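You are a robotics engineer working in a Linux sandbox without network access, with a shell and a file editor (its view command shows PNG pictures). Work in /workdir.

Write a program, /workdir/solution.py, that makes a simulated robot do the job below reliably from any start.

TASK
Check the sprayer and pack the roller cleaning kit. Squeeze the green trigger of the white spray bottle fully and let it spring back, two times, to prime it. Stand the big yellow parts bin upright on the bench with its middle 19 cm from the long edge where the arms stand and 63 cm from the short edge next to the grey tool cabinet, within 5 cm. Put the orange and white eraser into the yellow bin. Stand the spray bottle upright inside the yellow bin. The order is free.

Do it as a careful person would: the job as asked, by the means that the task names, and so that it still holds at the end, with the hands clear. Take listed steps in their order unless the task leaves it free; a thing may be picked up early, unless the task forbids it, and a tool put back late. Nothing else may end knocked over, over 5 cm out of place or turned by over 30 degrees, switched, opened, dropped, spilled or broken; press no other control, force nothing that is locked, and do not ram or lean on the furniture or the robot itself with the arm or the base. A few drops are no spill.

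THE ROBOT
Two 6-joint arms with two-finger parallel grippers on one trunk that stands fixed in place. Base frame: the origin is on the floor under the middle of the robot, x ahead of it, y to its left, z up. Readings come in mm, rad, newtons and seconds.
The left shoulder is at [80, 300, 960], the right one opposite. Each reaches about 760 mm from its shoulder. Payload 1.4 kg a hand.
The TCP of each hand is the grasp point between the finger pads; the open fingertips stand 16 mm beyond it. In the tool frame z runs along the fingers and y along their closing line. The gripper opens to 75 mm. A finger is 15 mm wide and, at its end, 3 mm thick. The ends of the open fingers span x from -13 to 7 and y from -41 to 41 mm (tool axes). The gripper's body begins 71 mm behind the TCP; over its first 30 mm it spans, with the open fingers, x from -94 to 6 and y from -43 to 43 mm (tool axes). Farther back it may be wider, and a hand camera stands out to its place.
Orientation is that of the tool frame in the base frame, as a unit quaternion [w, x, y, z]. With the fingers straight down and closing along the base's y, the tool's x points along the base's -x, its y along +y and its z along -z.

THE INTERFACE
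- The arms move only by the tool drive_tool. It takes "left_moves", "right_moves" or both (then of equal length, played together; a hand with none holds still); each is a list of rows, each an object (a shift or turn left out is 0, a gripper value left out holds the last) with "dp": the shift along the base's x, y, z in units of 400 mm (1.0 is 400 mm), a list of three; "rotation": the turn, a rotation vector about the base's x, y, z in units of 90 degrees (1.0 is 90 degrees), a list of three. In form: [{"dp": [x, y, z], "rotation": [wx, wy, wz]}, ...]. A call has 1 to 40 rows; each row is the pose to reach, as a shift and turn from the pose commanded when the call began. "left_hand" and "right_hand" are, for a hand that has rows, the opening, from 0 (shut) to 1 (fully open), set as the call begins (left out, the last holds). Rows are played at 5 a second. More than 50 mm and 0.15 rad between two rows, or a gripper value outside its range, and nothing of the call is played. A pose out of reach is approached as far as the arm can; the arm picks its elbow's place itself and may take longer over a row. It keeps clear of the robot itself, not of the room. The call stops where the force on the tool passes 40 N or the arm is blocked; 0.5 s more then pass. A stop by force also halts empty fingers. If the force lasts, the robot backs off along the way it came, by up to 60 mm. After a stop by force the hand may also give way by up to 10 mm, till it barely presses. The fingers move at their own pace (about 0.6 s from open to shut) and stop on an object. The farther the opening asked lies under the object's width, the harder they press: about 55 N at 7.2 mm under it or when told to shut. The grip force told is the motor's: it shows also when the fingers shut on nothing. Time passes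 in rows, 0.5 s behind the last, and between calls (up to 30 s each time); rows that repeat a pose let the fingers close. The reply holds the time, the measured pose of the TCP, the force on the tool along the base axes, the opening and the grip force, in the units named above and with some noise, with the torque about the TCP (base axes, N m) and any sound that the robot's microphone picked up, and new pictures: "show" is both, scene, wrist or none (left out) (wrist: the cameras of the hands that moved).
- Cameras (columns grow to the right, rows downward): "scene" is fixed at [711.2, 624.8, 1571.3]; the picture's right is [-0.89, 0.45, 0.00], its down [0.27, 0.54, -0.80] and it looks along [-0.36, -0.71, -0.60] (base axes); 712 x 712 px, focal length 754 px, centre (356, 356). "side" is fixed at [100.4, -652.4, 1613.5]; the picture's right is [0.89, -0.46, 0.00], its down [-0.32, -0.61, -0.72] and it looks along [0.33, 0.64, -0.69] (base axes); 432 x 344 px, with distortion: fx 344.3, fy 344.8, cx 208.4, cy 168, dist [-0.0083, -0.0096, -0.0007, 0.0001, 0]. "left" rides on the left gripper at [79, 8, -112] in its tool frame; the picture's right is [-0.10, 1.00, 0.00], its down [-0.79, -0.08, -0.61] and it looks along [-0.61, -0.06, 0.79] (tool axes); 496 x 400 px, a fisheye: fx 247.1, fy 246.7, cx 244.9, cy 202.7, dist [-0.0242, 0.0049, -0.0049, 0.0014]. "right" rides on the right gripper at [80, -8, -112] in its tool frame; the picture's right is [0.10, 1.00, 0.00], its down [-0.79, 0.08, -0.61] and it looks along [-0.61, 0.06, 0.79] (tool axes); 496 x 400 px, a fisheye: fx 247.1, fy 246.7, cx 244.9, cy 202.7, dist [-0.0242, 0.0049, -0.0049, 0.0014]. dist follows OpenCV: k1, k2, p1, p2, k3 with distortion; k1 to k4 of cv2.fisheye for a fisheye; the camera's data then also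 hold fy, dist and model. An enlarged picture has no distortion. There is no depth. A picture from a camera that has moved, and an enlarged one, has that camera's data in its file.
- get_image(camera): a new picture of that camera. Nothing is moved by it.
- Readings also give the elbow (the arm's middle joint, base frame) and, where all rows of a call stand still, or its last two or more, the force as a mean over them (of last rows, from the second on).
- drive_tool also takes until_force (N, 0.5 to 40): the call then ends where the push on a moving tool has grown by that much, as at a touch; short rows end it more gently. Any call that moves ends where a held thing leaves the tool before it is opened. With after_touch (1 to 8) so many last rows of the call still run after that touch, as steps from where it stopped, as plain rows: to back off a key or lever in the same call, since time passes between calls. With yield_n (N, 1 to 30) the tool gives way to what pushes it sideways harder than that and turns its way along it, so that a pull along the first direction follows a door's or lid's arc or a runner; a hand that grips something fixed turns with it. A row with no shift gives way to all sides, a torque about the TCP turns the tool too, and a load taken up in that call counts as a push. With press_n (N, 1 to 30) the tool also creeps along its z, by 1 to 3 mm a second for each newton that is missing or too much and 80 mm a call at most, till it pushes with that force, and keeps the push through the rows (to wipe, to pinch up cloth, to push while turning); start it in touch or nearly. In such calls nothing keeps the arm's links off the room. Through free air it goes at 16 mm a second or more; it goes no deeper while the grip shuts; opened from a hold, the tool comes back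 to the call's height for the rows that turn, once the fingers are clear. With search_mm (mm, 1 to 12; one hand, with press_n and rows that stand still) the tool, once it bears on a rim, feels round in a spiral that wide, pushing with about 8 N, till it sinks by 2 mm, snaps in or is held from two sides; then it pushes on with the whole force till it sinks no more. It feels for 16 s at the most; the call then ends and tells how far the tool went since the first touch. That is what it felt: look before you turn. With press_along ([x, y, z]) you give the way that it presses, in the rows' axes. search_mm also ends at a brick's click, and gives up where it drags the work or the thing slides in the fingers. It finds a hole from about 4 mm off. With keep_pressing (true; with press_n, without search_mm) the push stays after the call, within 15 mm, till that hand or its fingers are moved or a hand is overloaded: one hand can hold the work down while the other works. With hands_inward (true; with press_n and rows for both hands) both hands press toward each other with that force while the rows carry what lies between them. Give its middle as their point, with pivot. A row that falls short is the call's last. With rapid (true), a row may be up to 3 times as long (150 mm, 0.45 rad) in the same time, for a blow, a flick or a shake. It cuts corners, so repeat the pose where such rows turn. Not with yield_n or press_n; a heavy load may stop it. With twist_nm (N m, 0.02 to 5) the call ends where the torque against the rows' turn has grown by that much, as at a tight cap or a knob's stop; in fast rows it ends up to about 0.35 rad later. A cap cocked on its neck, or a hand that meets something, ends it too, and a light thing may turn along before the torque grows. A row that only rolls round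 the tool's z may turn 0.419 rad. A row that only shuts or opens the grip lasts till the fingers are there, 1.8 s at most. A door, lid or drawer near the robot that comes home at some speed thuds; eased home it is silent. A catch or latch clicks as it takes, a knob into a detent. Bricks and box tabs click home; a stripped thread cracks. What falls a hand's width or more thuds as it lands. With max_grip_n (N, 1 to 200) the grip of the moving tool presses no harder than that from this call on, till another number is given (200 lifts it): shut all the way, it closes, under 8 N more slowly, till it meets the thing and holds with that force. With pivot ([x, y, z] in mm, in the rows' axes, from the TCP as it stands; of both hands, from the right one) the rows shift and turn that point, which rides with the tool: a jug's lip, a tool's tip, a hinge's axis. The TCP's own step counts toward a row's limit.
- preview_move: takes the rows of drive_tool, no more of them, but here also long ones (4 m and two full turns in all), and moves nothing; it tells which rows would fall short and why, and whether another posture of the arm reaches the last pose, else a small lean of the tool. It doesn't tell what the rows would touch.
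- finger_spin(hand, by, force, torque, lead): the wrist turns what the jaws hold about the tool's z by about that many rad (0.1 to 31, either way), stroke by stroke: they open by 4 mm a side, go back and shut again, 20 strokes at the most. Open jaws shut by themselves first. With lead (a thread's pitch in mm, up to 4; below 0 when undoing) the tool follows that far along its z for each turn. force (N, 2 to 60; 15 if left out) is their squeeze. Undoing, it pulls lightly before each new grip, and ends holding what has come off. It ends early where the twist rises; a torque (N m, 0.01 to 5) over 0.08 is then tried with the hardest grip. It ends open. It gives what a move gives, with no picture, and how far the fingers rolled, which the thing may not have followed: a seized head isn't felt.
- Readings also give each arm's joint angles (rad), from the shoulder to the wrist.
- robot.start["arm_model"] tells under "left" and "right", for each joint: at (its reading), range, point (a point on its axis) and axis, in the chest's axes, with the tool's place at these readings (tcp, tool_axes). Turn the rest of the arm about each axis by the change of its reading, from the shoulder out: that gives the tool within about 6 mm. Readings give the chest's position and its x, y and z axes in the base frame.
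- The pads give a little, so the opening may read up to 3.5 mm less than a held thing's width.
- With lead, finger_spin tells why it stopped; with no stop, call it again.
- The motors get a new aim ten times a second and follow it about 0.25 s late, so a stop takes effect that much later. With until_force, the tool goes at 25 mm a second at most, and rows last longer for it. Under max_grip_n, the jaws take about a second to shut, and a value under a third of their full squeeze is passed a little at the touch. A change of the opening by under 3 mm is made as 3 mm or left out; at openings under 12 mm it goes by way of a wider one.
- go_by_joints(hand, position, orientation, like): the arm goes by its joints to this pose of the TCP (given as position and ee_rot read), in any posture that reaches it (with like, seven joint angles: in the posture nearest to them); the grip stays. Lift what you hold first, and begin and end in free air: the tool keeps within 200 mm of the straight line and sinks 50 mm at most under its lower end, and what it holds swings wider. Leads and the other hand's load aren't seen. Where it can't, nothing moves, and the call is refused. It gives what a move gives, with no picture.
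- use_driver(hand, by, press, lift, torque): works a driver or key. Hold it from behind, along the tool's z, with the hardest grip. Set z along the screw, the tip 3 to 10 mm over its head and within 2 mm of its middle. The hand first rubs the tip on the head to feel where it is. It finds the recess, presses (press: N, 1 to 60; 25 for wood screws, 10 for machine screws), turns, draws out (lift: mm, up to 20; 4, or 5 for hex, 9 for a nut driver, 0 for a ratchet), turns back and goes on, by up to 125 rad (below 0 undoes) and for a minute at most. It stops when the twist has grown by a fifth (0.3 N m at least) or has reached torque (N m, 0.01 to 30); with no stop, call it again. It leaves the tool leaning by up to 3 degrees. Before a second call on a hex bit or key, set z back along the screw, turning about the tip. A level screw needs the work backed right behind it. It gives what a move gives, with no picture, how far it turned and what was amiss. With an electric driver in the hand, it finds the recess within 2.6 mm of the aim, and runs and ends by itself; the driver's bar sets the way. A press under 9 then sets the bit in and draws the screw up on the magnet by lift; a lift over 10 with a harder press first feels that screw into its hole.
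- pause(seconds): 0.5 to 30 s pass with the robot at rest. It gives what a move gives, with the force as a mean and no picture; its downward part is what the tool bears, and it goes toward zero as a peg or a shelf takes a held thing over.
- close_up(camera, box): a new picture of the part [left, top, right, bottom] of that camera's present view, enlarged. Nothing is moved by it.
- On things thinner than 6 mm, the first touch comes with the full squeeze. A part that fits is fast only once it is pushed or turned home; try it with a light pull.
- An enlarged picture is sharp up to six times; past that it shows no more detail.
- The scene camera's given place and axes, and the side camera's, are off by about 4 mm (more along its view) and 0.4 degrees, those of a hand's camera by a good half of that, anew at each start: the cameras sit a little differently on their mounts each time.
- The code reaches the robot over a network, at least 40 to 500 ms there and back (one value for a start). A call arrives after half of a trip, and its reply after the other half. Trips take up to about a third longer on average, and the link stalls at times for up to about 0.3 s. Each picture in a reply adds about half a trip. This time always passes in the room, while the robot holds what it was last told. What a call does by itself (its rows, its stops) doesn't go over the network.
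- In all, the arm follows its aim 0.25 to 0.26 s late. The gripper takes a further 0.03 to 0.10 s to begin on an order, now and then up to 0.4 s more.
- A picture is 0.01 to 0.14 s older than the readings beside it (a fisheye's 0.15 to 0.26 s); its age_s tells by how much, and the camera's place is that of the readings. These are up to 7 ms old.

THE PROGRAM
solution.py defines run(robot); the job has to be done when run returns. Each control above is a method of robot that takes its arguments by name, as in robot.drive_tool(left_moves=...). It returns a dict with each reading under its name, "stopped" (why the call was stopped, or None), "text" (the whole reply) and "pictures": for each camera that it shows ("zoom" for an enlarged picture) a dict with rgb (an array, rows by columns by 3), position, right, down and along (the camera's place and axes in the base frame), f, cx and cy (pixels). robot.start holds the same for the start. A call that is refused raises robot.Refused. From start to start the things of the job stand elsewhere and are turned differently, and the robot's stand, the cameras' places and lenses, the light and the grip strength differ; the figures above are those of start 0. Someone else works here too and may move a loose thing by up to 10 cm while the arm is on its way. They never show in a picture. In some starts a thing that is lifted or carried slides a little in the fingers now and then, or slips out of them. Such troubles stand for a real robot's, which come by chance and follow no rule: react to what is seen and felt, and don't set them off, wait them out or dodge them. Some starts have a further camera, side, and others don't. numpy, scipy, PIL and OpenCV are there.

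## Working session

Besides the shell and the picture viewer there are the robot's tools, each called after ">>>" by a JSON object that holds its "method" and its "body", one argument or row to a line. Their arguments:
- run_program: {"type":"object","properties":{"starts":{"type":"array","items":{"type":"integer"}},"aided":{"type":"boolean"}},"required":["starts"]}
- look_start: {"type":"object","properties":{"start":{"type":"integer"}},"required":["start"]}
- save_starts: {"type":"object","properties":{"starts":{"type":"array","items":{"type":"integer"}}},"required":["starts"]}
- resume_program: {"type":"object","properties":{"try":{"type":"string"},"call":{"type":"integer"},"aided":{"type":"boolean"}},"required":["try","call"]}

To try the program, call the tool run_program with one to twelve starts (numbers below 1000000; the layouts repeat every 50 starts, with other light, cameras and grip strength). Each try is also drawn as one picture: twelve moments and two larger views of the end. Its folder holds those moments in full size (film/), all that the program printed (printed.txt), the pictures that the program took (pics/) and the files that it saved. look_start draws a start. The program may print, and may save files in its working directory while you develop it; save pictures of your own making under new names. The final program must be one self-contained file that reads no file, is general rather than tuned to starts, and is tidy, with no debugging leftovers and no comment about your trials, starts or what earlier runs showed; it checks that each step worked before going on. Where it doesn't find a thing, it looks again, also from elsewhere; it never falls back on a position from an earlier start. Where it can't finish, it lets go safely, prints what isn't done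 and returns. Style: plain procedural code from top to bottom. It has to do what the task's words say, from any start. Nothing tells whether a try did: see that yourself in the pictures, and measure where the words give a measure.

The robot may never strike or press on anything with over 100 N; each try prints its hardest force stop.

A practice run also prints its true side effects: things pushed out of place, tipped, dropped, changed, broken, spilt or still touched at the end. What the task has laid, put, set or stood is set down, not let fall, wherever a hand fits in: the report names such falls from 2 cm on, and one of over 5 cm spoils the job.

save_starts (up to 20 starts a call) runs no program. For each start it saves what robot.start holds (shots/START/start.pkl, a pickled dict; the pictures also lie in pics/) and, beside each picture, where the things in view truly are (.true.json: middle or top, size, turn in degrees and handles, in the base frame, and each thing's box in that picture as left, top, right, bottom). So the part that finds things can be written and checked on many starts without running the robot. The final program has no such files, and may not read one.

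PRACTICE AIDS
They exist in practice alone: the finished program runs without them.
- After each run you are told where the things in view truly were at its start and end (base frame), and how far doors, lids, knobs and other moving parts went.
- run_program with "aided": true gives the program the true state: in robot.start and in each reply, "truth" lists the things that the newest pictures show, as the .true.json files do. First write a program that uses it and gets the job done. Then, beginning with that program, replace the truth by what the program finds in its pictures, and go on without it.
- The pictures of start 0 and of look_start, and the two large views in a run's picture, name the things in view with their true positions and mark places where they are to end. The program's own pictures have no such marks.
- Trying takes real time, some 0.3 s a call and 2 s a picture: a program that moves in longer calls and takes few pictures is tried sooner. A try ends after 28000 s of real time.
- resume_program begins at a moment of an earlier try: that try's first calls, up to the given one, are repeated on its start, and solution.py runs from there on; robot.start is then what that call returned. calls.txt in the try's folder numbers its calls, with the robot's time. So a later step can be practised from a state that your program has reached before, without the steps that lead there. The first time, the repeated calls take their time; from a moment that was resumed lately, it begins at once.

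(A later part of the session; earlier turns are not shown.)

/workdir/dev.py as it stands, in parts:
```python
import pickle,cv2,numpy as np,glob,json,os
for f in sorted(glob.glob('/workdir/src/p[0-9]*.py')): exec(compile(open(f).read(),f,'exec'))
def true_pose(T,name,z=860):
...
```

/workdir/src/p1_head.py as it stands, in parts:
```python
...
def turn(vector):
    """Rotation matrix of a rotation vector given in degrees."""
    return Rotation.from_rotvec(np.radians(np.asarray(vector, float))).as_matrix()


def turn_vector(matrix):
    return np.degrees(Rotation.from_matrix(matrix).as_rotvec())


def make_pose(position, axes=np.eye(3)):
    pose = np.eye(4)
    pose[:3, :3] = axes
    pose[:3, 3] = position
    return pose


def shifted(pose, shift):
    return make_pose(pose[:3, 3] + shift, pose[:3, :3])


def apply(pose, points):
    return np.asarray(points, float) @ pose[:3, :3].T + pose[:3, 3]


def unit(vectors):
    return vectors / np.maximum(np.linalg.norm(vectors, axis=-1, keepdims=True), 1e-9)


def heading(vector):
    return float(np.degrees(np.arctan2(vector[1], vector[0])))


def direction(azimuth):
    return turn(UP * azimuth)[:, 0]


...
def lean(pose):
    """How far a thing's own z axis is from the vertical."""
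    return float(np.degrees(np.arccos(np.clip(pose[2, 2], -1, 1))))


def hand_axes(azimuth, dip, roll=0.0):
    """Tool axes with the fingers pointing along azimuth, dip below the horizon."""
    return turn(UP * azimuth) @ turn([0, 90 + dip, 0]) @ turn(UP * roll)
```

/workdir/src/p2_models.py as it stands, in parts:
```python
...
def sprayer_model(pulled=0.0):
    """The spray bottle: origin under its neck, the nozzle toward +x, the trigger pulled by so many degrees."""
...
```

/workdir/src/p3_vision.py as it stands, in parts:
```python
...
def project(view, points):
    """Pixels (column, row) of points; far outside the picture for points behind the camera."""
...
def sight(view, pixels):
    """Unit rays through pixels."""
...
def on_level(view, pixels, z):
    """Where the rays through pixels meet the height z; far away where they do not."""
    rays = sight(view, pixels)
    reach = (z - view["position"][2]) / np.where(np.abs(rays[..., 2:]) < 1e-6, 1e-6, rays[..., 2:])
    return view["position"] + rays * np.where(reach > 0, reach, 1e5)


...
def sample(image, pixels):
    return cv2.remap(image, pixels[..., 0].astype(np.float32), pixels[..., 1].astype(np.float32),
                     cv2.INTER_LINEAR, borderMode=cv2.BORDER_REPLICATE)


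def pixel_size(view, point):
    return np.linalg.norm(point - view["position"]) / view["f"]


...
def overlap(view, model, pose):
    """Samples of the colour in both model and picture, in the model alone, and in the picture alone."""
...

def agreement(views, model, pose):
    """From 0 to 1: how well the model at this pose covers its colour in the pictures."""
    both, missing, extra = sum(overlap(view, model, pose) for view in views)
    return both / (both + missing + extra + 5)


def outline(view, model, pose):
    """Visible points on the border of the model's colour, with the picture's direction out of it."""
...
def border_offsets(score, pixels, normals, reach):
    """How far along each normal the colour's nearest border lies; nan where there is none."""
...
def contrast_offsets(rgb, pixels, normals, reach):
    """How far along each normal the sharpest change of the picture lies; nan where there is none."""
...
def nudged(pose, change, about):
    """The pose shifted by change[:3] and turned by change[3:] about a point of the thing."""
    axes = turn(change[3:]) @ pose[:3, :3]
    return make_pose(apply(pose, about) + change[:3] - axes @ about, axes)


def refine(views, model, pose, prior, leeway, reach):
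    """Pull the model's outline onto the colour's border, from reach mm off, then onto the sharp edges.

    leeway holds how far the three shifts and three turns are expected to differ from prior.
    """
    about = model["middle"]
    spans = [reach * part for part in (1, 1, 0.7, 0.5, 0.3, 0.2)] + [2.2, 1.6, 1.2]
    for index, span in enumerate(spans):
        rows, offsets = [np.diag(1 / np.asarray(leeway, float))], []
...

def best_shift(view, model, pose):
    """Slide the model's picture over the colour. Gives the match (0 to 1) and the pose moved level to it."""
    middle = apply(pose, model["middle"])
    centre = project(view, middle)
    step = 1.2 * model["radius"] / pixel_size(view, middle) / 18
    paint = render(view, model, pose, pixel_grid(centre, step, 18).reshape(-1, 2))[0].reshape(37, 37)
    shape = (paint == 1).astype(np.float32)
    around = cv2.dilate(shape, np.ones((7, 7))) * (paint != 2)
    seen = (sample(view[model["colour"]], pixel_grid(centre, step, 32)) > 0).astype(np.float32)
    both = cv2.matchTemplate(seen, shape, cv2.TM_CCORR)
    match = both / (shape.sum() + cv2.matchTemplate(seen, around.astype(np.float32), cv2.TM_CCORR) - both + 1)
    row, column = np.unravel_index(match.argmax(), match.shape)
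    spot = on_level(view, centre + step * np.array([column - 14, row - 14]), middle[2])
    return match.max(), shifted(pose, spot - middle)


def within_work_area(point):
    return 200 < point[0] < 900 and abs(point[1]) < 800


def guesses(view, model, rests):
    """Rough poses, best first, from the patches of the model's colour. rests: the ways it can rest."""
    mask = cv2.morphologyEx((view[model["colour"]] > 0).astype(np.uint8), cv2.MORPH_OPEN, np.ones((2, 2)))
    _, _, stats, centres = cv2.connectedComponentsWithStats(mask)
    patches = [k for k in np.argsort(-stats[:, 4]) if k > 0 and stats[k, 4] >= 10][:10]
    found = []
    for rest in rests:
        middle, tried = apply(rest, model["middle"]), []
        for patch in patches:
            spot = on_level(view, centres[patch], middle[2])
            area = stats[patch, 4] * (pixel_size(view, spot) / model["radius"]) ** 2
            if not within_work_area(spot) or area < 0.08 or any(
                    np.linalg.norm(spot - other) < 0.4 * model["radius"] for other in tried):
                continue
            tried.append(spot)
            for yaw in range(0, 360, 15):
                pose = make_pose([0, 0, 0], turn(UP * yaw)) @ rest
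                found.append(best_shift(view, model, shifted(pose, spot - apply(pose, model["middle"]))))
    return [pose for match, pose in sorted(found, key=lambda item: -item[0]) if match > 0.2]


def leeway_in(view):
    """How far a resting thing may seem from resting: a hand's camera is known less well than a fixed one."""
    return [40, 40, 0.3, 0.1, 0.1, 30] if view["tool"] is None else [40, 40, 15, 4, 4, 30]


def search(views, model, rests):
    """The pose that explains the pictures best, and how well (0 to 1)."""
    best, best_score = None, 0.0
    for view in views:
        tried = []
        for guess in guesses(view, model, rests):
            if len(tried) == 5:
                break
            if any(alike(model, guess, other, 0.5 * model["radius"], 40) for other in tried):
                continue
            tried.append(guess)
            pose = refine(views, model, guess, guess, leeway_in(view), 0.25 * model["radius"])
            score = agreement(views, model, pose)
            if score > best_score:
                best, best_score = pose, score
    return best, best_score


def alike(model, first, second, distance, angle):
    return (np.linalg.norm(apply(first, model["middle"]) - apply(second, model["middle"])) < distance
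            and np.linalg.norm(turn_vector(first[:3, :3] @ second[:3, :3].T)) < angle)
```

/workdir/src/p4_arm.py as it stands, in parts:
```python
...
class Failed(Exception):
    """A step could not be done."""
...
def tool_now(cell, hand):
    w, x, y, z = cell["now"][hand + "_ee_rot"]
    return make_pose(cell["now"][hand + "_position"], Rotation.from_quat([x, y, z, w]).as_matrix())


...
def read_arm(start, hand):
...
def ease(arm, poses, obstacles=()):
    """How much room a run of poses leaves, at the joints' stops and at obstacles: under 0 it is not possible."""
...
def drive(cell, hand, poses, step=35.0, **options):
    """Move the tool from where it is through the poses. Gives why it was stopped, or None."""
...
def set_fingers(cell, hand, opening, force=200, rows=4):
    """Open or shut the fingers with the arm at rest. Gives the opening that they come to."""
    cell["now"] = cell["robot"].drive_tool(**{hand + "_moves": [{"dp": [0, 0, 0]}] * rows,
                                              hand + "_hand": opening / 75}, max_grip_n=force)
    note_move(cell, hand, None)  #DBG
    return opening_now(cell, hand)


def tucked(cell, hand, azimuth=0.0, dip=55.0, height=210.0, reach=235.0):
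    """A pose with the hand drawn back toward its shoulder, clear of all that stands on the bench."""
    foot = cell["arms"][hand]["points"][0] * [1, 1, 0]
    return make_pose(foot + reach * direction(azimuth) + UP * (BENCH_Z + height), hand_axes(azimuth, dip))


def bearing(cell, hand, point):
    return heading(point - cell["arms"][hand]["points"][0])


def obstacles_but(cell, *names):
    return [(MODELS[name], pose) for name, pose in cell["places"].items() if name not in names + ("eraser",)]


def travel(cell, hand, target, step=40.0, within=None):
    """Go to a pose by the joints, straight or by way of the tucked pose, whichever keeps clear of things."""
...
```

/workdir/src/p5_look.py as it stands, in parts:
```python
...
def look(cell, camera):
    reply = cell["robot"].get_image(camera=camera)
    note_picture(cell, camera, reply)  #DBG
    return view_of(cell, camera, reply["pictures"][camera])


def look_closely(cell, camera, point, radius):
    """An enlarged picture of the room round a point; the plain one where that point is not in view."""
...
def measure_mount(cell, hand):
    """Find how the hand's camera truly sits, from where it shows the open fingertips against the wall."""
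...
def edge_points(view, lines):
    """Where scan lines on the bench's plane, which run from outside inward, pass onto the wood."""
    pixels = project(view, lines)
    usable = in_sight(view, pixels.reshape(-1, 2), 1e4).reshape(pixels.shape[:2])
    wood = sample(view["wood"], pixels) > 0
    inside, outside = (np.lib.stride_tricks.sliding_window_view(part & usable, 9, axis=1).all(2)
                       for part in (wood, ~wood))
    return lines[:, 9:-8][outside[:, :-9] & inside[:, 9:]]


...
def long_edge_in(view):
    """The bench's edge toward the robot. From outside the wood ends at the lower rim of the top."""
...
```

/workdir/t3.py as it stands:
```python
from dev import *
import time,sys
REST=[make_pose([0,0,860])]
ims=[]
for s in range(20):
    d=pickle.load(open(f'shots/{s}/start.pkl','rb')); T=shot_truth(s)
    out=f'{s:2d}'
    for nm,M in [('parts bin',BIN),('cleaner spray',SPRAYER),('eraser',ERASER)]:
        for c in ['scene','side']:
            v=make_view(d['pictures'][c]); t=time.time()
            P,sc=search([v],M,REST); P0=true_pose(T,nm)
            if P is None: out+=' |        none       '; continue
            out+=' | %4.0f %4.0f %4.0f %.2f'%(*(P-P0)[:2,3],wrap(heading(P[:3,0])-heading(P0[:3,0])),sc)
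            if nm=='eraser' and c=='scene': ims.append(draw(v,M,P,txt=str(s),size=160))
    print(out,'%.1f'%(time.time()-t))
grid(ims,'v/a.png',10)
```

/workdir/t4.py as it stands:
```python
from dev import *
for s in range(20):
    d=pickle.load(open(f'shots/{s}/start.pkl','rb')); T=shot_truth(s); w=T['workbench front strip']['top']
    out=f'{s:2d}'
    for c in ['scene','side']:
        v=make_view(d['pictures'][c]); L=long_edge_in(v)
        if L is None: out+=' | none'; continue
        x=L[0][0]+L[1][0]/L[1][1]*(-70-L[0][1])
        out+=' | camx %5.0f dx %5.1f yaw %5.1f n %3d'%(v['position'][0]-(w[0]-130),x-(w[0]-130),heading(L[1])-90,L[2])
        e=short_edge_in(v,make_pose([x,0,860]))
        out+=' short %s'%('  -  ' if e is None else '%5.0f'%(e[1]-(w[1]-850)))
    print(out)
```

```bash
cd /workdir; python3 - <<'E'
s=open('/workdir/src/p3_vision.py').read()
s=s.replace('''Gives the match (0 to 1) and the pose moved level to it."""''','''Gives the match (0 to 1) and the pose moved to it."""''')
s=s.replace('''    spot = on_level(view, centre + step * np.array([column - 14, row - 14]), middle[2])
''','''    pixel = centre + step * np.array([column - 14, row - 14])
    if view["tool"] is None:
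        spot = on_level(view, pixel, middle[2])
    else:
        spot = view["position"] + sight(view, pixel) * np.linalg.norm(middle - view["position"])
''')
s=s.replace('''            spot = on_level(view, centres[patch], middle[2])
            area = stats[patch, 4] * (pixel_size(view, spot) / model["radius"]) ** 2
            if not within_work_area(spot) or area < 0.08 or any(
                    np.linalg.norm(spot - other) < 0.4 * model["radius"] for other in tried):
                continue
            tried.append(spot)
            for yaw in range(0, 360, 15):
                pose = make_pose([0, 0, 0], turn(UP * yaw)) @ rest
                found.append(best_shift(view, model, shifted(pose, spot - apply(pose, model["middle"]))))
''','''            for spot in spots_behind(view, centres[patch], middle[2]):
                area = stats[patch, 4] * (pixel_size(view, spot) / model["radius"]) ** 2
                if not within_work_area(spot) or not 0.08 < area < 5 or any(
                        np.linalg.norm(spot - other) < 0.4 * model["radius"] for other in tried):
                    continue
                tried.append(spot)
                for yaw in range(0, 360, 15):
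                    pose = make_pose([0, 0, 0], turn(UP * yaw)) @ rest
                    found.append(best_shift(view, model, shifted(pose, spot - apply(pose, model["middle"]))))
''')
s=s.replace('''def guesses(''','''def spots_behind(view, pixel, z):
    """Places at about the height z that a pixel may show: a nearly level ray allows several."""
    ray = sight(view, pixel)
    if abs(ray[2]) > 0.35:
        return [on_level(view, pixel, z)]
    return [view["position"] + ray * reach for reach in 120 * 1.25 ** np.arange(12)
            if abs(view["position"][2] + ray[2] * reach - z) < 20 + 0.1 * reach]


def guesses(''')
s=s.replace('''            if score > best_score:
                best, best_score = pose, score
    return best, best_score
''','''            if score > best_score:
                best, best_score = pose, score
    return best, best_score
''')
i=s.index('def search('); j=s.index('def alike(')
s=s[:i]+'''def fit(view, model, guess):
    """The pose near a guess that explains the picture best, and how well (0 to 1)."""
    pose = refine([view], model, guess, guess, leeway_in(view), 0.25 * model["radius"])
    return pose, agreement([view], model, pose)


def reversed_pose(model, pose):
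    """The same thing turned end for end about the middle of its colour."""
    return nudged(pose, np.array([0, 0, 0, 0, 0, 180.0]), model["middle"])


def search(view, model, rests):
    """The pose anywhere in the picture that explains it best, and how well (0 to 1)."""
    tried, fits = [], [(None, 0.0)]
    for guess in guesses(view, model, rests):
        if len(tried) < 5 and not any(alike(model, guess, other, 0.5 * model["radius"], 40) for other in tried):
            tried.append(guess)
            fits.append(fit(view, model, guess))
    best = max(fits, key=lambda item: item[1])
    if best[0] is not None:
        fits.append(fit(view, model, reversed_pose(model, best[0])))
    return max(fits, key=lambda item: item[1])


'''+s[j:]
# single view only
s=s.replace('def agreement(views, model, pose):','def agreement(view, model, pose):').replace('in the pictures."""\n    both, missing, extra = sum(overlap(view, model, pose) for view in views)','in the picture."""\n    both, missing, extra = overlap(view, model, pose)')
s=s.replace('refine([view], model','refine(view, model').replace('agreement([view], model','agreement(view, model')
i=s.index('def refine('); j=s.index('def best_shift(')
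s=s[:i]+'''def refine(view, model, pose, prior, leeway, reach):
    """Pull the model's outline onto the colour's border, from reach mm off, then onto the sharp edges.

    leeway holds how far the three shifts and three turns are expected to differ from prior.
    """
    about = model["middle"]
    passes = [(reach * part, False) for part in (1, 1, 0.7, 0.5, 0.3, 0.2)] + [(2.2, True), (1.6, True), (1.2, True)]
    for span, sharp in passes:
        points, pixels, normals = outline(view, model, pose)
        if len(points) < 8:
            break
        size = pixel_size(view, apply(pose, about))
        span = max(span / size, 2.5)
        gaps = (contrast_offsets(view["smooth"], pixels, normals, span) if sharp
                else border_offsets(view[model["colour"]], pixels, normals, span))
        slopes = np.array([((project(view, apply(nudged(pose, change, about), points)) - pixels) * normals).sum(1)
                           for change in 0.1 * np.eye(6)]).T / 0.1
        noise = 1.5 * max(1.0, 0.01 * model["radius"] / size) * np.hypot(1, gaps / (0.3 * span))
        found = np.isfinite(gaps)
        drift = np.r_[apply(prior, about) - apply(pose, about), turn_vector(prior[:3, :3] @ pose[:3, :3].T)]
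        change = np.linalg.lstsq(np.vstack([(slopes / noise[:, None])[found], np.diag(1 / np.array(leeway))]),
                                 np.r_[(gaps / noise)[found], drift / leeway], rcond=None)[0]
        pose = nudged(pose, change, about)
    return pose


'''+s[j:]
open('/workdir/src/p3_vision.py','w').write(s)
s=open('/workdir/src/p5_look.py').read()
s=s.replace('''    inside, outside = (np.lib.stride_tricks.sliding_window_view(part & usable, 9, axis=1).all(2)
                       for part in (wood, ~wood))
    return lines[:, 9:-8][outside[:, :-9] & inside[:, 9:]]
''','''    plain = ~wood & (sample(view["yellow"], pixels) < 0)
    inside, outside = (np.lib.stride_tricks.sliding_window_view(part & usable, 9, axis=1).all(2)
                       for part in (wood, plain))
    first = inside & (np.cumsum(inside, axis=1) == 1)
    return lines[:, 9:-8][outside[:, :-9] & first[:, 9:]]
''').replace('pass onto the wood','first pass onto the wood')
s+='''
def upright(pose, about=None):
    """The pose turned the least that stands it upright, about a point (its own origin if none)."""
    about = pose[:3, 3] if about is None else about
    axes = turn(unit(np.cross(pose[:3, 2], UP)) * lean(pose))
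    return make_pose(about - axes @ about, axes) @ pose


def spot_with(cell, camera, name):
    """Search one camera's picture for a thing and confirm it in an enlargement. Gives its pose or None."""
    model, rests = MODELS[name], [make_pose(UP * BENCH_Z)]
    view = look(cell, camera)
    pose, score = search(view, model, rests)
    if score > 0.3 and name != "bin":
        view = look_closely(cell, camera, apply(pose, model["middle"]), 2.0 * model["radius"])
        pose, score = max(search(view, model, rests), fit(view, model, pose), key=lambda item: item[1])
    note_fit(cell, name, view, pose, score)  #DBG
    if score < 0.7:
        return None
    return pose if view["tool"] is None else upright(pose, view["tool"][:3, 3])


def locate(cell, name):
    """Find a thing: with the fixed cameras, and failing that with the hands' cameras from several places."""
    lookouts = [(camera, None, None) for camera in cell["fixed cameras"]]
    lookouts += [(hand, side * azimuth, dip) for azimuth in (-15, -45, 20)
                 for hand, side in (("left", 1), ("right", -1)) for dip in ([20] if name == "sprayer" else [60])]
    for camera, azimuth, dip in lookouts:
        if azimuth is not None:
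            travel(cell, camera, tucked(cell, camera, azimuth, dip, 240))
        pose = spot_with(cell, camera, name)
        if pose is not None:
            cell["places"][name] = pose
            return pose
    raise Failed(f"the {name} was not found")


def see_from_hand(cell, hand, name, expected):
    """The pose of a thing near where it is expected, as the hand's camera and readings have it, or None."""
    model = MODELS[name]
    if name == "bin":
        view = look(cell, hand)
    else:
        view = look_closely(cell, hand, apply(expected, model["middle"]), 1.7 * model["radius"])
    pose, score = fit(view, model, expected)
    if score < 0.85:
        pose, score = max((pose, score), fit(view, model, best_shift(view, model, expected)[1]),
                          key=lambda item: item[1])
    note_fit(cell, name, view, pose, score)  #DBG
    return pose if score > 0.7 else None


def aim(tool, seen, grip):
    """The readings at which the tool stands at grip (a pose in the thing's frame), the thing being upright.

    A thing that seems to lean shows how the hand is turned against its readings; the way to it is turned back.
    """
    return make_pose((upright(seen, tool[:3, 3]) @ grip)[:3, 3], (seen @ grip)[:3, :3])


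def backed(pose, distance):
    return shifted(pose, -distance * pose[:3, 2])


def home_in(cell, hand, name, grip, stops):
    """Close in on a grip along the fingers, looking and correcting at each stop (mm short of it, mm allowed).

    Gives the thing's pose in the tool frame, or None (with the hand drawn back) if it is not where it was.
    """
    seen = cell["places"][name]
    for index, (short, allowed) in enumerate(stops):
        for attempt in range(4):
            expected, tool = seen, tool_now(cell, hand)
            seen = see_from_hand(cell, hand, name, expected)
            first = index == 0 and attempt == 0
            if seen is None or not alike(MODELS[name], seen, expected, 60 if first else 20, 25):
                go(cell, hand, [backed(tool, max(0, stops[0][0] - stops[max(0, index - (attempt == 0))][0]))])
                return None
            target = aim(tool, seen, backed(grip, short))
            note('  home_in', short, 'off', (np.linalg.inv(tool) @ target)[:3, 3], turn_vector((np.linalg.inv(tool) @ target)[:3, :3]))  #DBG
            if attempt == 3 or (np.linalg.norm((target - tool)[:3, 3]) < allowed
                                and np.linalg.norm(turn_vector(target[:3, :3] @ tool[:3, :3].T)) < 1.5 * allowed):
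                break
            go(cell, hand, [target], 18, 0.6 * allowed)
            seen = tool_now(cell, hand) @ np.linalg.inv(target) @ seen @ np.eye(4)
            seen = tool_now(cell, hand) @ np.linalg.inv(backed(grip, short))
    return np.linalg.inv(tool) @ seen

'''
s=s.replace('''            seen = tool_now(cell, hand) @ np.linalg.inv(target) @ seen @ np.eye(4)
            seen = tool_now(cell, hand) @ np.linalg.inv(backed(grip, short))
''','''            seen = target @ np.linalg.inv(backed(grip, short))
''')
open('/workdir/src/p5_look.py','w').write(s)
E
cat > src/dbg.py <<'E'

import pickle as _pk, time as _tm
_LOG=[]; _ST={}
np.set_printoptions(precision=1,suppress=True,linewidth=200)
def note(*a):
    with open('dbg.txt','a') as f: print(*a,file=f)
def _truth(r):
    for t in r.get('truth') or []: _ST[t['name']]=t
def note_move(cell,hand,target):
    r=cell['now']; _truth(r); tool=tool_now(cell,hand)
    note('    t%.1f'%r['time_s'],hand[0],tool[:3,3],'err',None if target is None else (tool-target)[:3,3],'F',r[hand+'_contact_force'],'op',r[hand+'_opening'],r[hand+'_gripper_force'],r['stopped'] or '',*[l for l in r['text'].split('\n') if ':' not in l or 'sound' in l or 'heard' in l])
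def note_picture(cell,camera,reply):
    _truth(reply); pic=list(reply['pictures'].values())[0]
    _LOG.append(dict(name=camera,pic=pic,truth=dict(_ST),r={k:v for k,v in cell['now'].items() if k not in('pictures','truth','arm_model')},mounts=dict(cell['mounts']),fits=[]))
def note_fit(cell,name,view,pose,score):
    _LOG[-1]['fits'].append((name,pose,score))
    t=_ST.get({'bin':'parts bin','sprayer':'cleaner spray','eraser':'eraser'}[name]); ts=''
    if t: ts='TRUE %s yaw %s tilt %s foot %s'%(t['centre'],t.get('yaw'),t.get('tilt'),t.get('foot_top_z'))
    if pose is None: note('  #%d'%(len(_LOG)-1),_LOG[-1]['name'],name,'none',ts); return
    u=pose if view['tool'] is None or lean(pose)>25 else upright(pose,view['tool'][:3,3])
    note('  #%d'%(len(_LOG)-1),_LOG[-1]['name'],name,u[:3,3],'yaw %.1f'%heading(pose[:3,0]),'lean',pose[:2,2]*57.3,'score %.2f'%score,ts)
def note_end():
    _pk.dump(_LOG,open('log.pkl','wb'))
E
cat > src/p6_steps.py <<'E'

# ---------------------------------------------------------------- the sprayer

def sprayer_grip(azimuth, along, height):
    """A level grip in the sprayer's frame, with the fingertips a little past its middle."""
    return backed(make_pose([along, 0, height], hand_axes(azimuth, 0)), 6)


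TRIGGER_GRIPS = [sprayer_grip(azimuth, 15, 199) for azimuth in (90, -90)]
SIDE_GRIPS = [sprayer_grip(azimuth, 0, 199) for azimuth in (90, -90)]
END_GRIPS = [sprayer_grip(azimuth, 0, 207) for azimuth in (0, 180)]
SPRAYER_STOPS = [(100, 25), (45, 3), (0, 2)]


def easiest(cell, hand, pose, grips, obstacles):
    scores = [ease(cell["arms"][hand], [backed(pose @ grip, 100), shifted(pose @ grip, 20 * UP)], obstacles) for grip in grips]
    note('ease', scores)  #DBG
    return grips[int(np.argmax(scores))]


def trigger_angle(cell, in_tool):
    """How far the trigger is pulled, from the left hand's picture."""
    pose = tool_now(cell, "left") @ in_tool
    view = look_closely(cell, "left", apply(pose, SPRAYER["middle"]), 1.5 * SPRAYER["radius"])
    fits = {pulled: fit(view, sprayer_model(pulled), pose) for pulled in (0, 5, 10, 15, 20)}
    note('trigger', [round(f[1], 2) for f in fits.values()], _ST.get('cleaner spray trigger', {}).get('now'))  #DBG
    return max(fits, key=lambda pulled: fits[pulled][1])


def run(robot):
    try:
        run2(robot)
    finally:
        note_end()


def run2(robot):
    start = robot.start
    cell = {"robot": robot, "now": start, "places": {},
            "arms": {hand: read_arm(start, hand) for hand in ("left", "right")},
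            "mounts": {hand: np.zeros(3) for hand in ("left", "right")},
            "fixed cameras": [camera for camera in ("scene", "side") if camera in start["pictures"]]}
    cell["first_tools"] = {hand: tool_now(cell, hand) for hand in cell["arms"]}
    for hand in cell["arms"]:
        tool = tool_now(cell, hand)
        risen = make_pose([tool[0, 3] - 35, tool[1, 3], max(tool[2, 3], BENCH_Z + 150)], tool[:3, :3])
        go(cell, hand, [risen, tucked(cell, hand)])
    go(cell, "left", [tucked(cell, "left", 0, -10)])
    measure_mount(cell, "left")
    go(cell, "left", [tucked(cell, "left")])
    for name in MODELS:
        locate(cell, name)
    edge = long_edge_in(look(cell, "scene"))[0][0]
    pose = cell["places"]["sprayer"]
    grip = easiest(cell, "left", pose, SIDE_GRIPS + END_GRIPS, obstacles_but(cell, "sprayer"))
    side = any(grip is g for g in SIDE_GRIPS)
    travel(cell, "left", backed(pose @ grip, 100))
    set_fingers(cell, "left", 50 if side else 65)
    held = home_in(cell, "left", "sprayer", grip, SPRAYER_STOPS)
    set_fingers(cell, "left", 0, rows=6)
    t0 = tool_now(cell, "left")
    see_from_hand(cell, "left", "sprayer", tool_now(cell, "left") @ held)
    go(cell, "left", [shifted(t0, 35 * UP)], 12, 3)
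    see_from_hand(cell, "left", "sprayer", tool_now(cell, "left") @ held)
    spot = np.array([edge + 150, 450, 0])
    az = bearing(cell, "left", spot)
    az0 = heading(t0[:3, 2])
    az1 = az - 45 * np.sign(heading(grip[:3, 2]) * -1) if side else az - 45
    t1 = make_pose([*(spot - 6 * direction(az1))[:2], t0[2, 3]], turn(UP * (az1 - az0)) @ t0[:3, :3])
    go(cell, "left", [shifted(t1, 35 * UP)], 18, 3)
    held = np.linalg.inv(tool_now(cell, "left")) @ see_from_hand(cell, "left", "sprayer", tool_now(cell, "left") @ held)
    for k in range(11):
        drive(cell, "left", [shifted(tool_now(cell, "left"), -5 * UP)])
        look(cell, "scene") if k % 2 == 0 else None
        note('     foot', _ST['cleaner spray']['foot_top_z'], _ST['cleaner spray']['tilt'])
    set_fingers(cell, "left", 50 if side else 65, rows=5)
    seen = see_from_hand(cell, "left", "sprayer", tool_now(cell, "left") @ held)
    go(cell, "left", [backed(aim(tool_now(cell, "left"), seen, grip), 100)], 20)
    pose = cell["places"]["sprayer"] = upright(seen, tool_now(cell, "left")[:3, 3])
    grip = easiest(cell, "left", pose, TRIGGER_GRIPS, obstacles_but(cell, "sprayer"))
    travel(cell, "left", backed(pose @ grip, 100))
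    set_fingers(cell, "left", 75)
    held = home_in(cell, "left", "sprayer", grip, SPRAYER_STOPS)
    for k in range(2):
        set_fingers(cell, "left", 0, rows=6)
        trigger_angle(cell, held)
        if k == 0: look_closely(cell, "scene", apply(pose, SPRAYER["middle"]), 80)
        set_fingers(cell, "left", 75, rows=6)
        trigger_angle(cell, held)
    go(cell, "left", [backed(tool_now(cell, "left"), 100)], 20)
    locate(cell, "sprayer")
E
cat > build.py <<'E'
import glob,sys,re
dbg=len(sys.argv)>1 and sys.argv[1]=='dbg'
s=''.join(open(f).read() for f in sorted(glob.glob('/workdir/src/p[0-9]*.py')))
if dbg: s+=open('/workdir/src/dbg.py').read()
else: s=''.join(l for l in s.splitlines(True) if '#DBG' not in l)
s=re.sub(r'\n{4,}','\n\n\n',s).rstrip()+'\n'
open('/workdir/solution.py','w').write(s)
compile(s,'solution.py','exec')
E
cat >> dev.py <<'E'
def note(*a): pass
note_move=note_picture=note_fit=note
E
sed -i 's/search(\[v\]/search(v/' t3.py; python3 build.py dbg; python3 t4.py | cut -c1-60 | sed -n 5,7p
```

```text
 4 | camx   975 dx  -7.8 yaw   0.2 n  89 short   -   | camx 
 5 | camx   -46 dx  29.1 yaw  -2.1 n  25 short    20 | camx 
 6 | camx   780 dx   0.4 yaw  -0.1 n  80 short   -   | camx 
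```

>>> {"method": "run_program", "body": {
  "starts": [7],
  "aided": true
}}

```text
start 7: the program crashed; ended at 40 s after 33 calls; force stops 0; side effects: none; picture: runs/005_start7/film.png
truly, at the start (base frame, mm): cleaner spray trigger middle [491.0, 239.0, 1085.0], turned to -0.0 degrees (shut 0.0, open 20.0); parts bin middle [530.0, -270.0, 922.0], turned -90.0 degrees; workbench front strip top [510.0, 150.0, 860.0], turned -90.0 degrees; eraser middle [481.0, 117.0, 866.0], turned -13.0 degrees; cleaner spray middle [525.0, 254.0, 995.0], turned 24.0 degrees; small hex key middle [691.0, -231.0, 861.0], turned -75.0 degrees; yellow disc left tip middle [680.0, -434.0, 861.0], turned to -0.0 degrees (shut 0.0, open 50.0); blue disc right wing middle [695.0, -201.0, 861.0], turned to -0.0 degrees (shut 0.0, open 50.0); yellow disc left wing middle [676.0, -459.0, 861.0], turned to -0.0 degrees (shut 0.0, open 50.0); blue scoring disc middle [701.0, -168.0, 861.0], turned -50.0 degrees; yellow disc right tip middle [705.0, -425.0, 861.0], turned to -0.0 degrees (shut 0.0, open 50.0); light test card middle [685.0, 480.0, 860.0], its own corners [[658.0, 523.0, 860.0], [664.0, 433.0, 860.0], [712.0, 437.0, 860.0], [706.0, 527.0, 860.0]], 100% lying open; blue disc right tip middle [719.0, -210.0, 861.0], turned to -0.0 degrees (shut 0.0, open 50.0); yellow scoring disc middle [707.0, -470.0, 861.0], turned 110.0 degrees; tommy bar middle [745.0, -320.0, 863.0], turned 8.0 degrees; yellow disc right wing middle [724.0, -441.0, 861.0], turned to -0.0 degrees (shut 0.0, open 50.0)
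truly, at the end (base frame, mm): cleaner spray trigger middle [491.0, 239.0, 1085.0], turned to -0.0 degrees (shut 0.0, open 20.0); parts bin middle [530.0, -270.0, 922.0], turned -90.0 degrees; workbench front strip top [510.0, 150.0, 860.0], turned -90.0 degrees; eraser middle [481.0, 117.0, 866.0], turned -13.0 degrees; cleaner spray middle [525.0, 254.0, 995.0], turned 24.0 degrees; light test card middle [685.0, 480.0, 860.0], its own corners [[658.0, 523.0, 860.0], [664.0, 433.0, 860.0], [712.0, 437.0, 860.0], [706.0, 527.0, 860.0]], 100% lying open; plain shaft middle [850.0, 150.0, 912.0], turned to -0.0 degrees (shut 0.0, open 360.0); left anvil wheel middle [850.0, 290.0, 912.0], turned to -0.0 degrees (shut 0.0, open 360.0); grooved roller middle [850.0, 142.0, 912.0], turned to -0.0 degrees (shut 0.0, open 360.0); roller sleeve middle [850.0, 141.0, 912.0], slid to 0.0 (shut 0.0, open 55.0)
truly, parts that move: cleaner spray trigger turns from 0 (shut) to 20 (open) degrees: -0 at the start, -0 to -0 on the way, -0 at the end; yellow disc left tip turns from 0 (shut) to 50 (open) degrees: -0 at the start, -0 to -0 on the way, -0 at the end; blue disc right wing turns from 0 (shut) to 50 (open) degrees: -0 at the start, -0 to -0 on the way, -0 at the end; yellow disc left wing turns from 0 (shut) to 50 (open) degrees: -0 at the start, -0 to -0 on the way, -0 at the end; yellow disc right tip turns from 0 (shut) to 50 (open) degrees: -0 at the start, -0 to -0 on the way, -0 at the end; blue disc right tip turns from 0 (shut) to 50 (open) degrees: -0 at the start, -0 to -0 on the way, -0 at the end; yellow disc right wing turns from 0 (shut) to 50 (open) degrees: -0 at the start, -0 to -0 on the way, -0 at the end; blue disc left tip turns from 0 (shut) to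 50 (open) degrees: -0 at the start, -0 to -0 on the way, -0 at the end
Traceback (most recent call last):
  File "solution.py", line 850, in run
    run2(robot)
    ~~~~^^^^^^^
  File "solution.py", line 880, in run2
    see_from_hand(cell, "left", "sprayer", tool_now(cell, "left") @ held)
                                           ~~~~~~~~~~~~~~~~~~~~~~~^~~~~~
ValueError: matmul: Input operand 1 does not have enough dimensions (has 0, gufunc core with signature (n?,k),(k,m?)->(n?,m?) requires 1)
```

```bash
cd /workdir && ls && wc -l src/*.py && cat src/p1_head.py src/p2_models.py
```

```text
build.py
dev.py
dump.py
e1.py
exlib.py
kin.py
mont.py
pics
rect.py
runs
shots
solution.py
src
start0
t1.py
t2.py
t3.py
t4.py
tab.py
v
   23 src/dbg.py
   68 src/p1_head.py
  111 src/p2_models.py
  272 src/p3_vision.py
  170 src/p4_arm.py
  197 src/p5_look.py
   91 src/p6_steps.py
  932 total
"""Prime the spray bottle and pack it, with the eraser, into the yellow parts bin.

Lengths are in mm and angles in degrees unless a name says otherwise. A pose is a 4 x 4
matrix in the base frame. Things are found by fitting coloured solid models to the pictures.
"""
import cv2
import numpy as np
from scipy.spatial import ConvexHull
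from scipy.spatial.transform import Rotation

BENCH_Z = 860.0
BENCH_TOP = 40.0
GOAL_FROM_LONG_EDGE = 190.0
GOAL_FROM_SHORT_EDGE = 630.0
UP = np.array([0.0, 0.0, 1.0])


# ---------------------------------------------------------------- poses

def turn(vector):
    """Rotation matrix of a rotation vector given in degrees."""
    return Rotation.from_rotvec(np.radians(np.asarray(vector, float))).as_matrix()


def turn_vector(matrix):
    return np.degrees(Rotation.from_matrix(matrix).as_rotvec())


def make_pose(position, axes=np.eye(3)):
    pose = np.eye(4)
    pose[:3, :3] = axes
    pose[:3, 3] = position
    return pose


def shifted(pose, shift):
    return make_pose(pose[:3, 3] + shift, pose[:3, :3])


def apply(pose, points):
    return np.asarray(points, float) @ pose[:3, :3].T + pose[:3, 3]


def unit(vectors):
    return vectors / np.maximum(np.linalg.norm(vectors, axis=-1, keepdims=True), 1e-9)


def heading(vector):
    return float(np.degrees(np.arctan2(vector[1], vector[0])))


def direction(azimuth):
    return turn(UP * azimuth)[:, 0]


def wrap(angle, period=360.0):
    return (angle + period / 2) % period - period / 2


def lean(pose):
    """How far a thing's own z axis is from the vertical."""
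    return float(np.degrees(np.arccos(np.clip(pose[2, 2], -1, 1))))


def hand_axes(azimuth, dip, roll=0.0):
    """Tool axes with the fingers pointing along azimuth, dip below the horizon."""
    return turn(UP * azimuth) @ turn([0, 90 + dip, 0]) @ turn(UP * roll)


# ---------------------------------------------------------------- solid models

def box(x0, x1, y0, y1, z0, z1):
    return [(x, y, z) for x in (x0, x1) for y in (y0, y1) for z in (z0, z1)]


def prism(profile, half_width):
    return [(x, y, z) for x, z in profile for y in (-half_width, half_width)]


def ring(half_x, half_y, z, power=1.0):
    angles = np.linspace(0, 2 * np.pi, 20, endpoint=False)
    cos, sin = np.cos(angles), np.sin(angles)
    return list(zip(half_x * np.sign(cos) * np.abs(cos) ** power,
                    half_y * np.sign(sin) * np.abs(sin) ** power, [z] * 20))


def make_model(parts, colour=None, spacing=3.0):
    """A union of convex parts, each (points, paint): 1 has the colour, 0 has not, 2 has it in places."""
    planes, starts, edges = [], [], []
    for points, paint in parts:
        hull = ConvexHull(np.array(points, float))
        starts.append(sum(map(len, planes)))
        planes.append(np.unique(hull.equations.round(5), axis=0))
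        for face, others in enumerate(hull.neighbors):
            for other in others[others > face]:
                normals = hull.equations[[face, other], :3]
                if normals[0] @ normals[1] > 0.9999 or paint == 2:
                    continue
                a, b = hull.points[np.intersect1d(hull.simplices[face], hull.simplices[other])]
                count = max(1, round(np.linalg.norm(b - a) / spacing))
                edges += [(a + (b - a) * (k + 0.5) / count, unit(b - a), *normals) for k in range(count)]
    painted = np.vstack([points for points, paint in parts if paint == 1] or [parts[0][0]])
    middle = (painted.min(0) + painted.max(0)) / 2
    return {"planes": np.vstack(planes), "starts": starts, "edges": np.array(edges), "colour": colour,
            "paints": np.array([paint for _, paint in parts]), "middle": middle,
            "radius": np.linalg.norm(painted - middle, axis=1).max()}


def bin_model():
    """The parts bin: origin under its middle, the low front wall toward +x."""
    def tapered(points):
        return [(x * (1 - 0.04 * (1 - z / 125)), y * (1 - 0.06 * (1 - z / 125)), z) for x, y, z in points]
    parts = [box(-115.5, 115.5, -73, 73, 0, 3), box(-116.5, -114, -72, 72, 0, 125),
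             box(114, 116.5, -72, 72, 0, 70)]
    for side in (-1, 1):
        parts += [box(-114, 114, side * 72, side * 74.5, 0, 125),
                  box(114, 116.5, side * 63.5, side * 72, 0, 125)]
    label = box(115, 117.5, -55, 55, 32, 57)
    return make_model([(tapered(p), 1) for p in parts] + [(tapered(label), 0)], "yellow", 8.0)


def sprayer_model(pulled=0.0):
    """The spray bottle: origin under its neck, the nozzle toward +x, the trigger pulled by so many degrees."""
    def swung(points):
        pivot = np.array([36.0, 0.0, 248.0])
        return (np.array(points) - pivot) @ turn([0, pulled, 0]).T + pivot
    green = [ring(16.6, 16.6, 205.5) + ring(16.6, 16.6, 224.5),
             ring(11, 11, 224) + ring(11, 11, 240),
             box(44, 58, -7.5, 7.5, 250.5, 265.5),
             swung(prism([(29.5, 248), (39, 248), (46.7, 220), (39.5, 220)], 6.5)),
             swung(prism([(39.5, 220), (46.7, 220), (43.5, 199.5), (38.5, 199.5)], 6.5))]
    white = [prism([(-36, 243), (-29, 262), (-24, 266), (42, 270), (44, 268), (44, 247), (13, 237.5),
                    (-19, 235.5)], 11),
             prism([(-36, 243), (-19, 235.5), (-35, 224.5), (-39, 225), (-41, 229)], 11),
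             ring(13.5, 13.5, 182) + ring(13.5, 13.5, 206),
             ring(13.5, 13.5, 182) + ring(50, 28, 120, 0.8) + ring(52, 29, 100, 0.8)]
    labelled = ring(52, 29, 100, 0.8) + ring(52, 29, 0, 0.8)
    return make_model([(p, 1) for p in green] + [(p, 0) for p in white] + [(labelled, 2)], "green", 2.0)


def eraser_model():
    """The eraser: origin under its middle, the white end toward +x."""
    return make_model([(box(-31, 10, -11, 11, 0, 12), 1), (box(10, 31, -10.6, 10.6, 0.3, 11.7), 0)],
                      "orange", 2.0)


def hand_model(opening):
    """The fingers and the gripper's body in the tool frame, a little larger than they are."""
    parts = [box(-96, 9, -56, 56, -100, -58)]
    for side in (-1, 1):
        inner = side * (opening / 2 - 1.5)
        parts.append(box(-8, 9, inner, inner + side * 7, 17, 18) + box(-92, 9, inner, inner + side * 24, -60, -59))
    return make_model([(p, 0) for p in parts], spacing=100.0)


def cast(model, origin, rays):
    """Paint (-1 for none) and distance of what each ray meets first, in the model's frame."""
    normals = model["planes"][:, :3]
    slope = rays @ normals.T
    slope[np.abs(slope) < 1e-9] = 1e-9
    reach = -(normals @ origin + model["planes"][:, 3]) / slope
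    enter = np.maximum.reduceat(np.where(slope < 0, reach, -np.inf), model["starts"], axis=1)
    leave = np.minimum.reduceat(np.where(slope > 0, reach, np.inf), model["starts"], axis=1)
    enter[(enter > leave) | (leave < 0)] = np.inf
    distance = enter.min(1)
    return np.where(np.isfinite(distance), model["paints"][enter.argmin(1)], -1), distance


def distance_to(model, pose, points):
    """A lower bound of each point's distance from the model."""
    heights = apply(np.linalg.inv(pose), points) @ model["planes"][:, :3].T + model["planes"][:, 3]
    return np.maximum.reduceat(heights, model["starts"], axis=1).min(1)


BIN = bin_model()
SPRAYER = sprayer_model()
ERASER = eraser_model()
MODELS = {"bin": BIN, "sprayer": SPRAYER, "eraser": ERASER}
```

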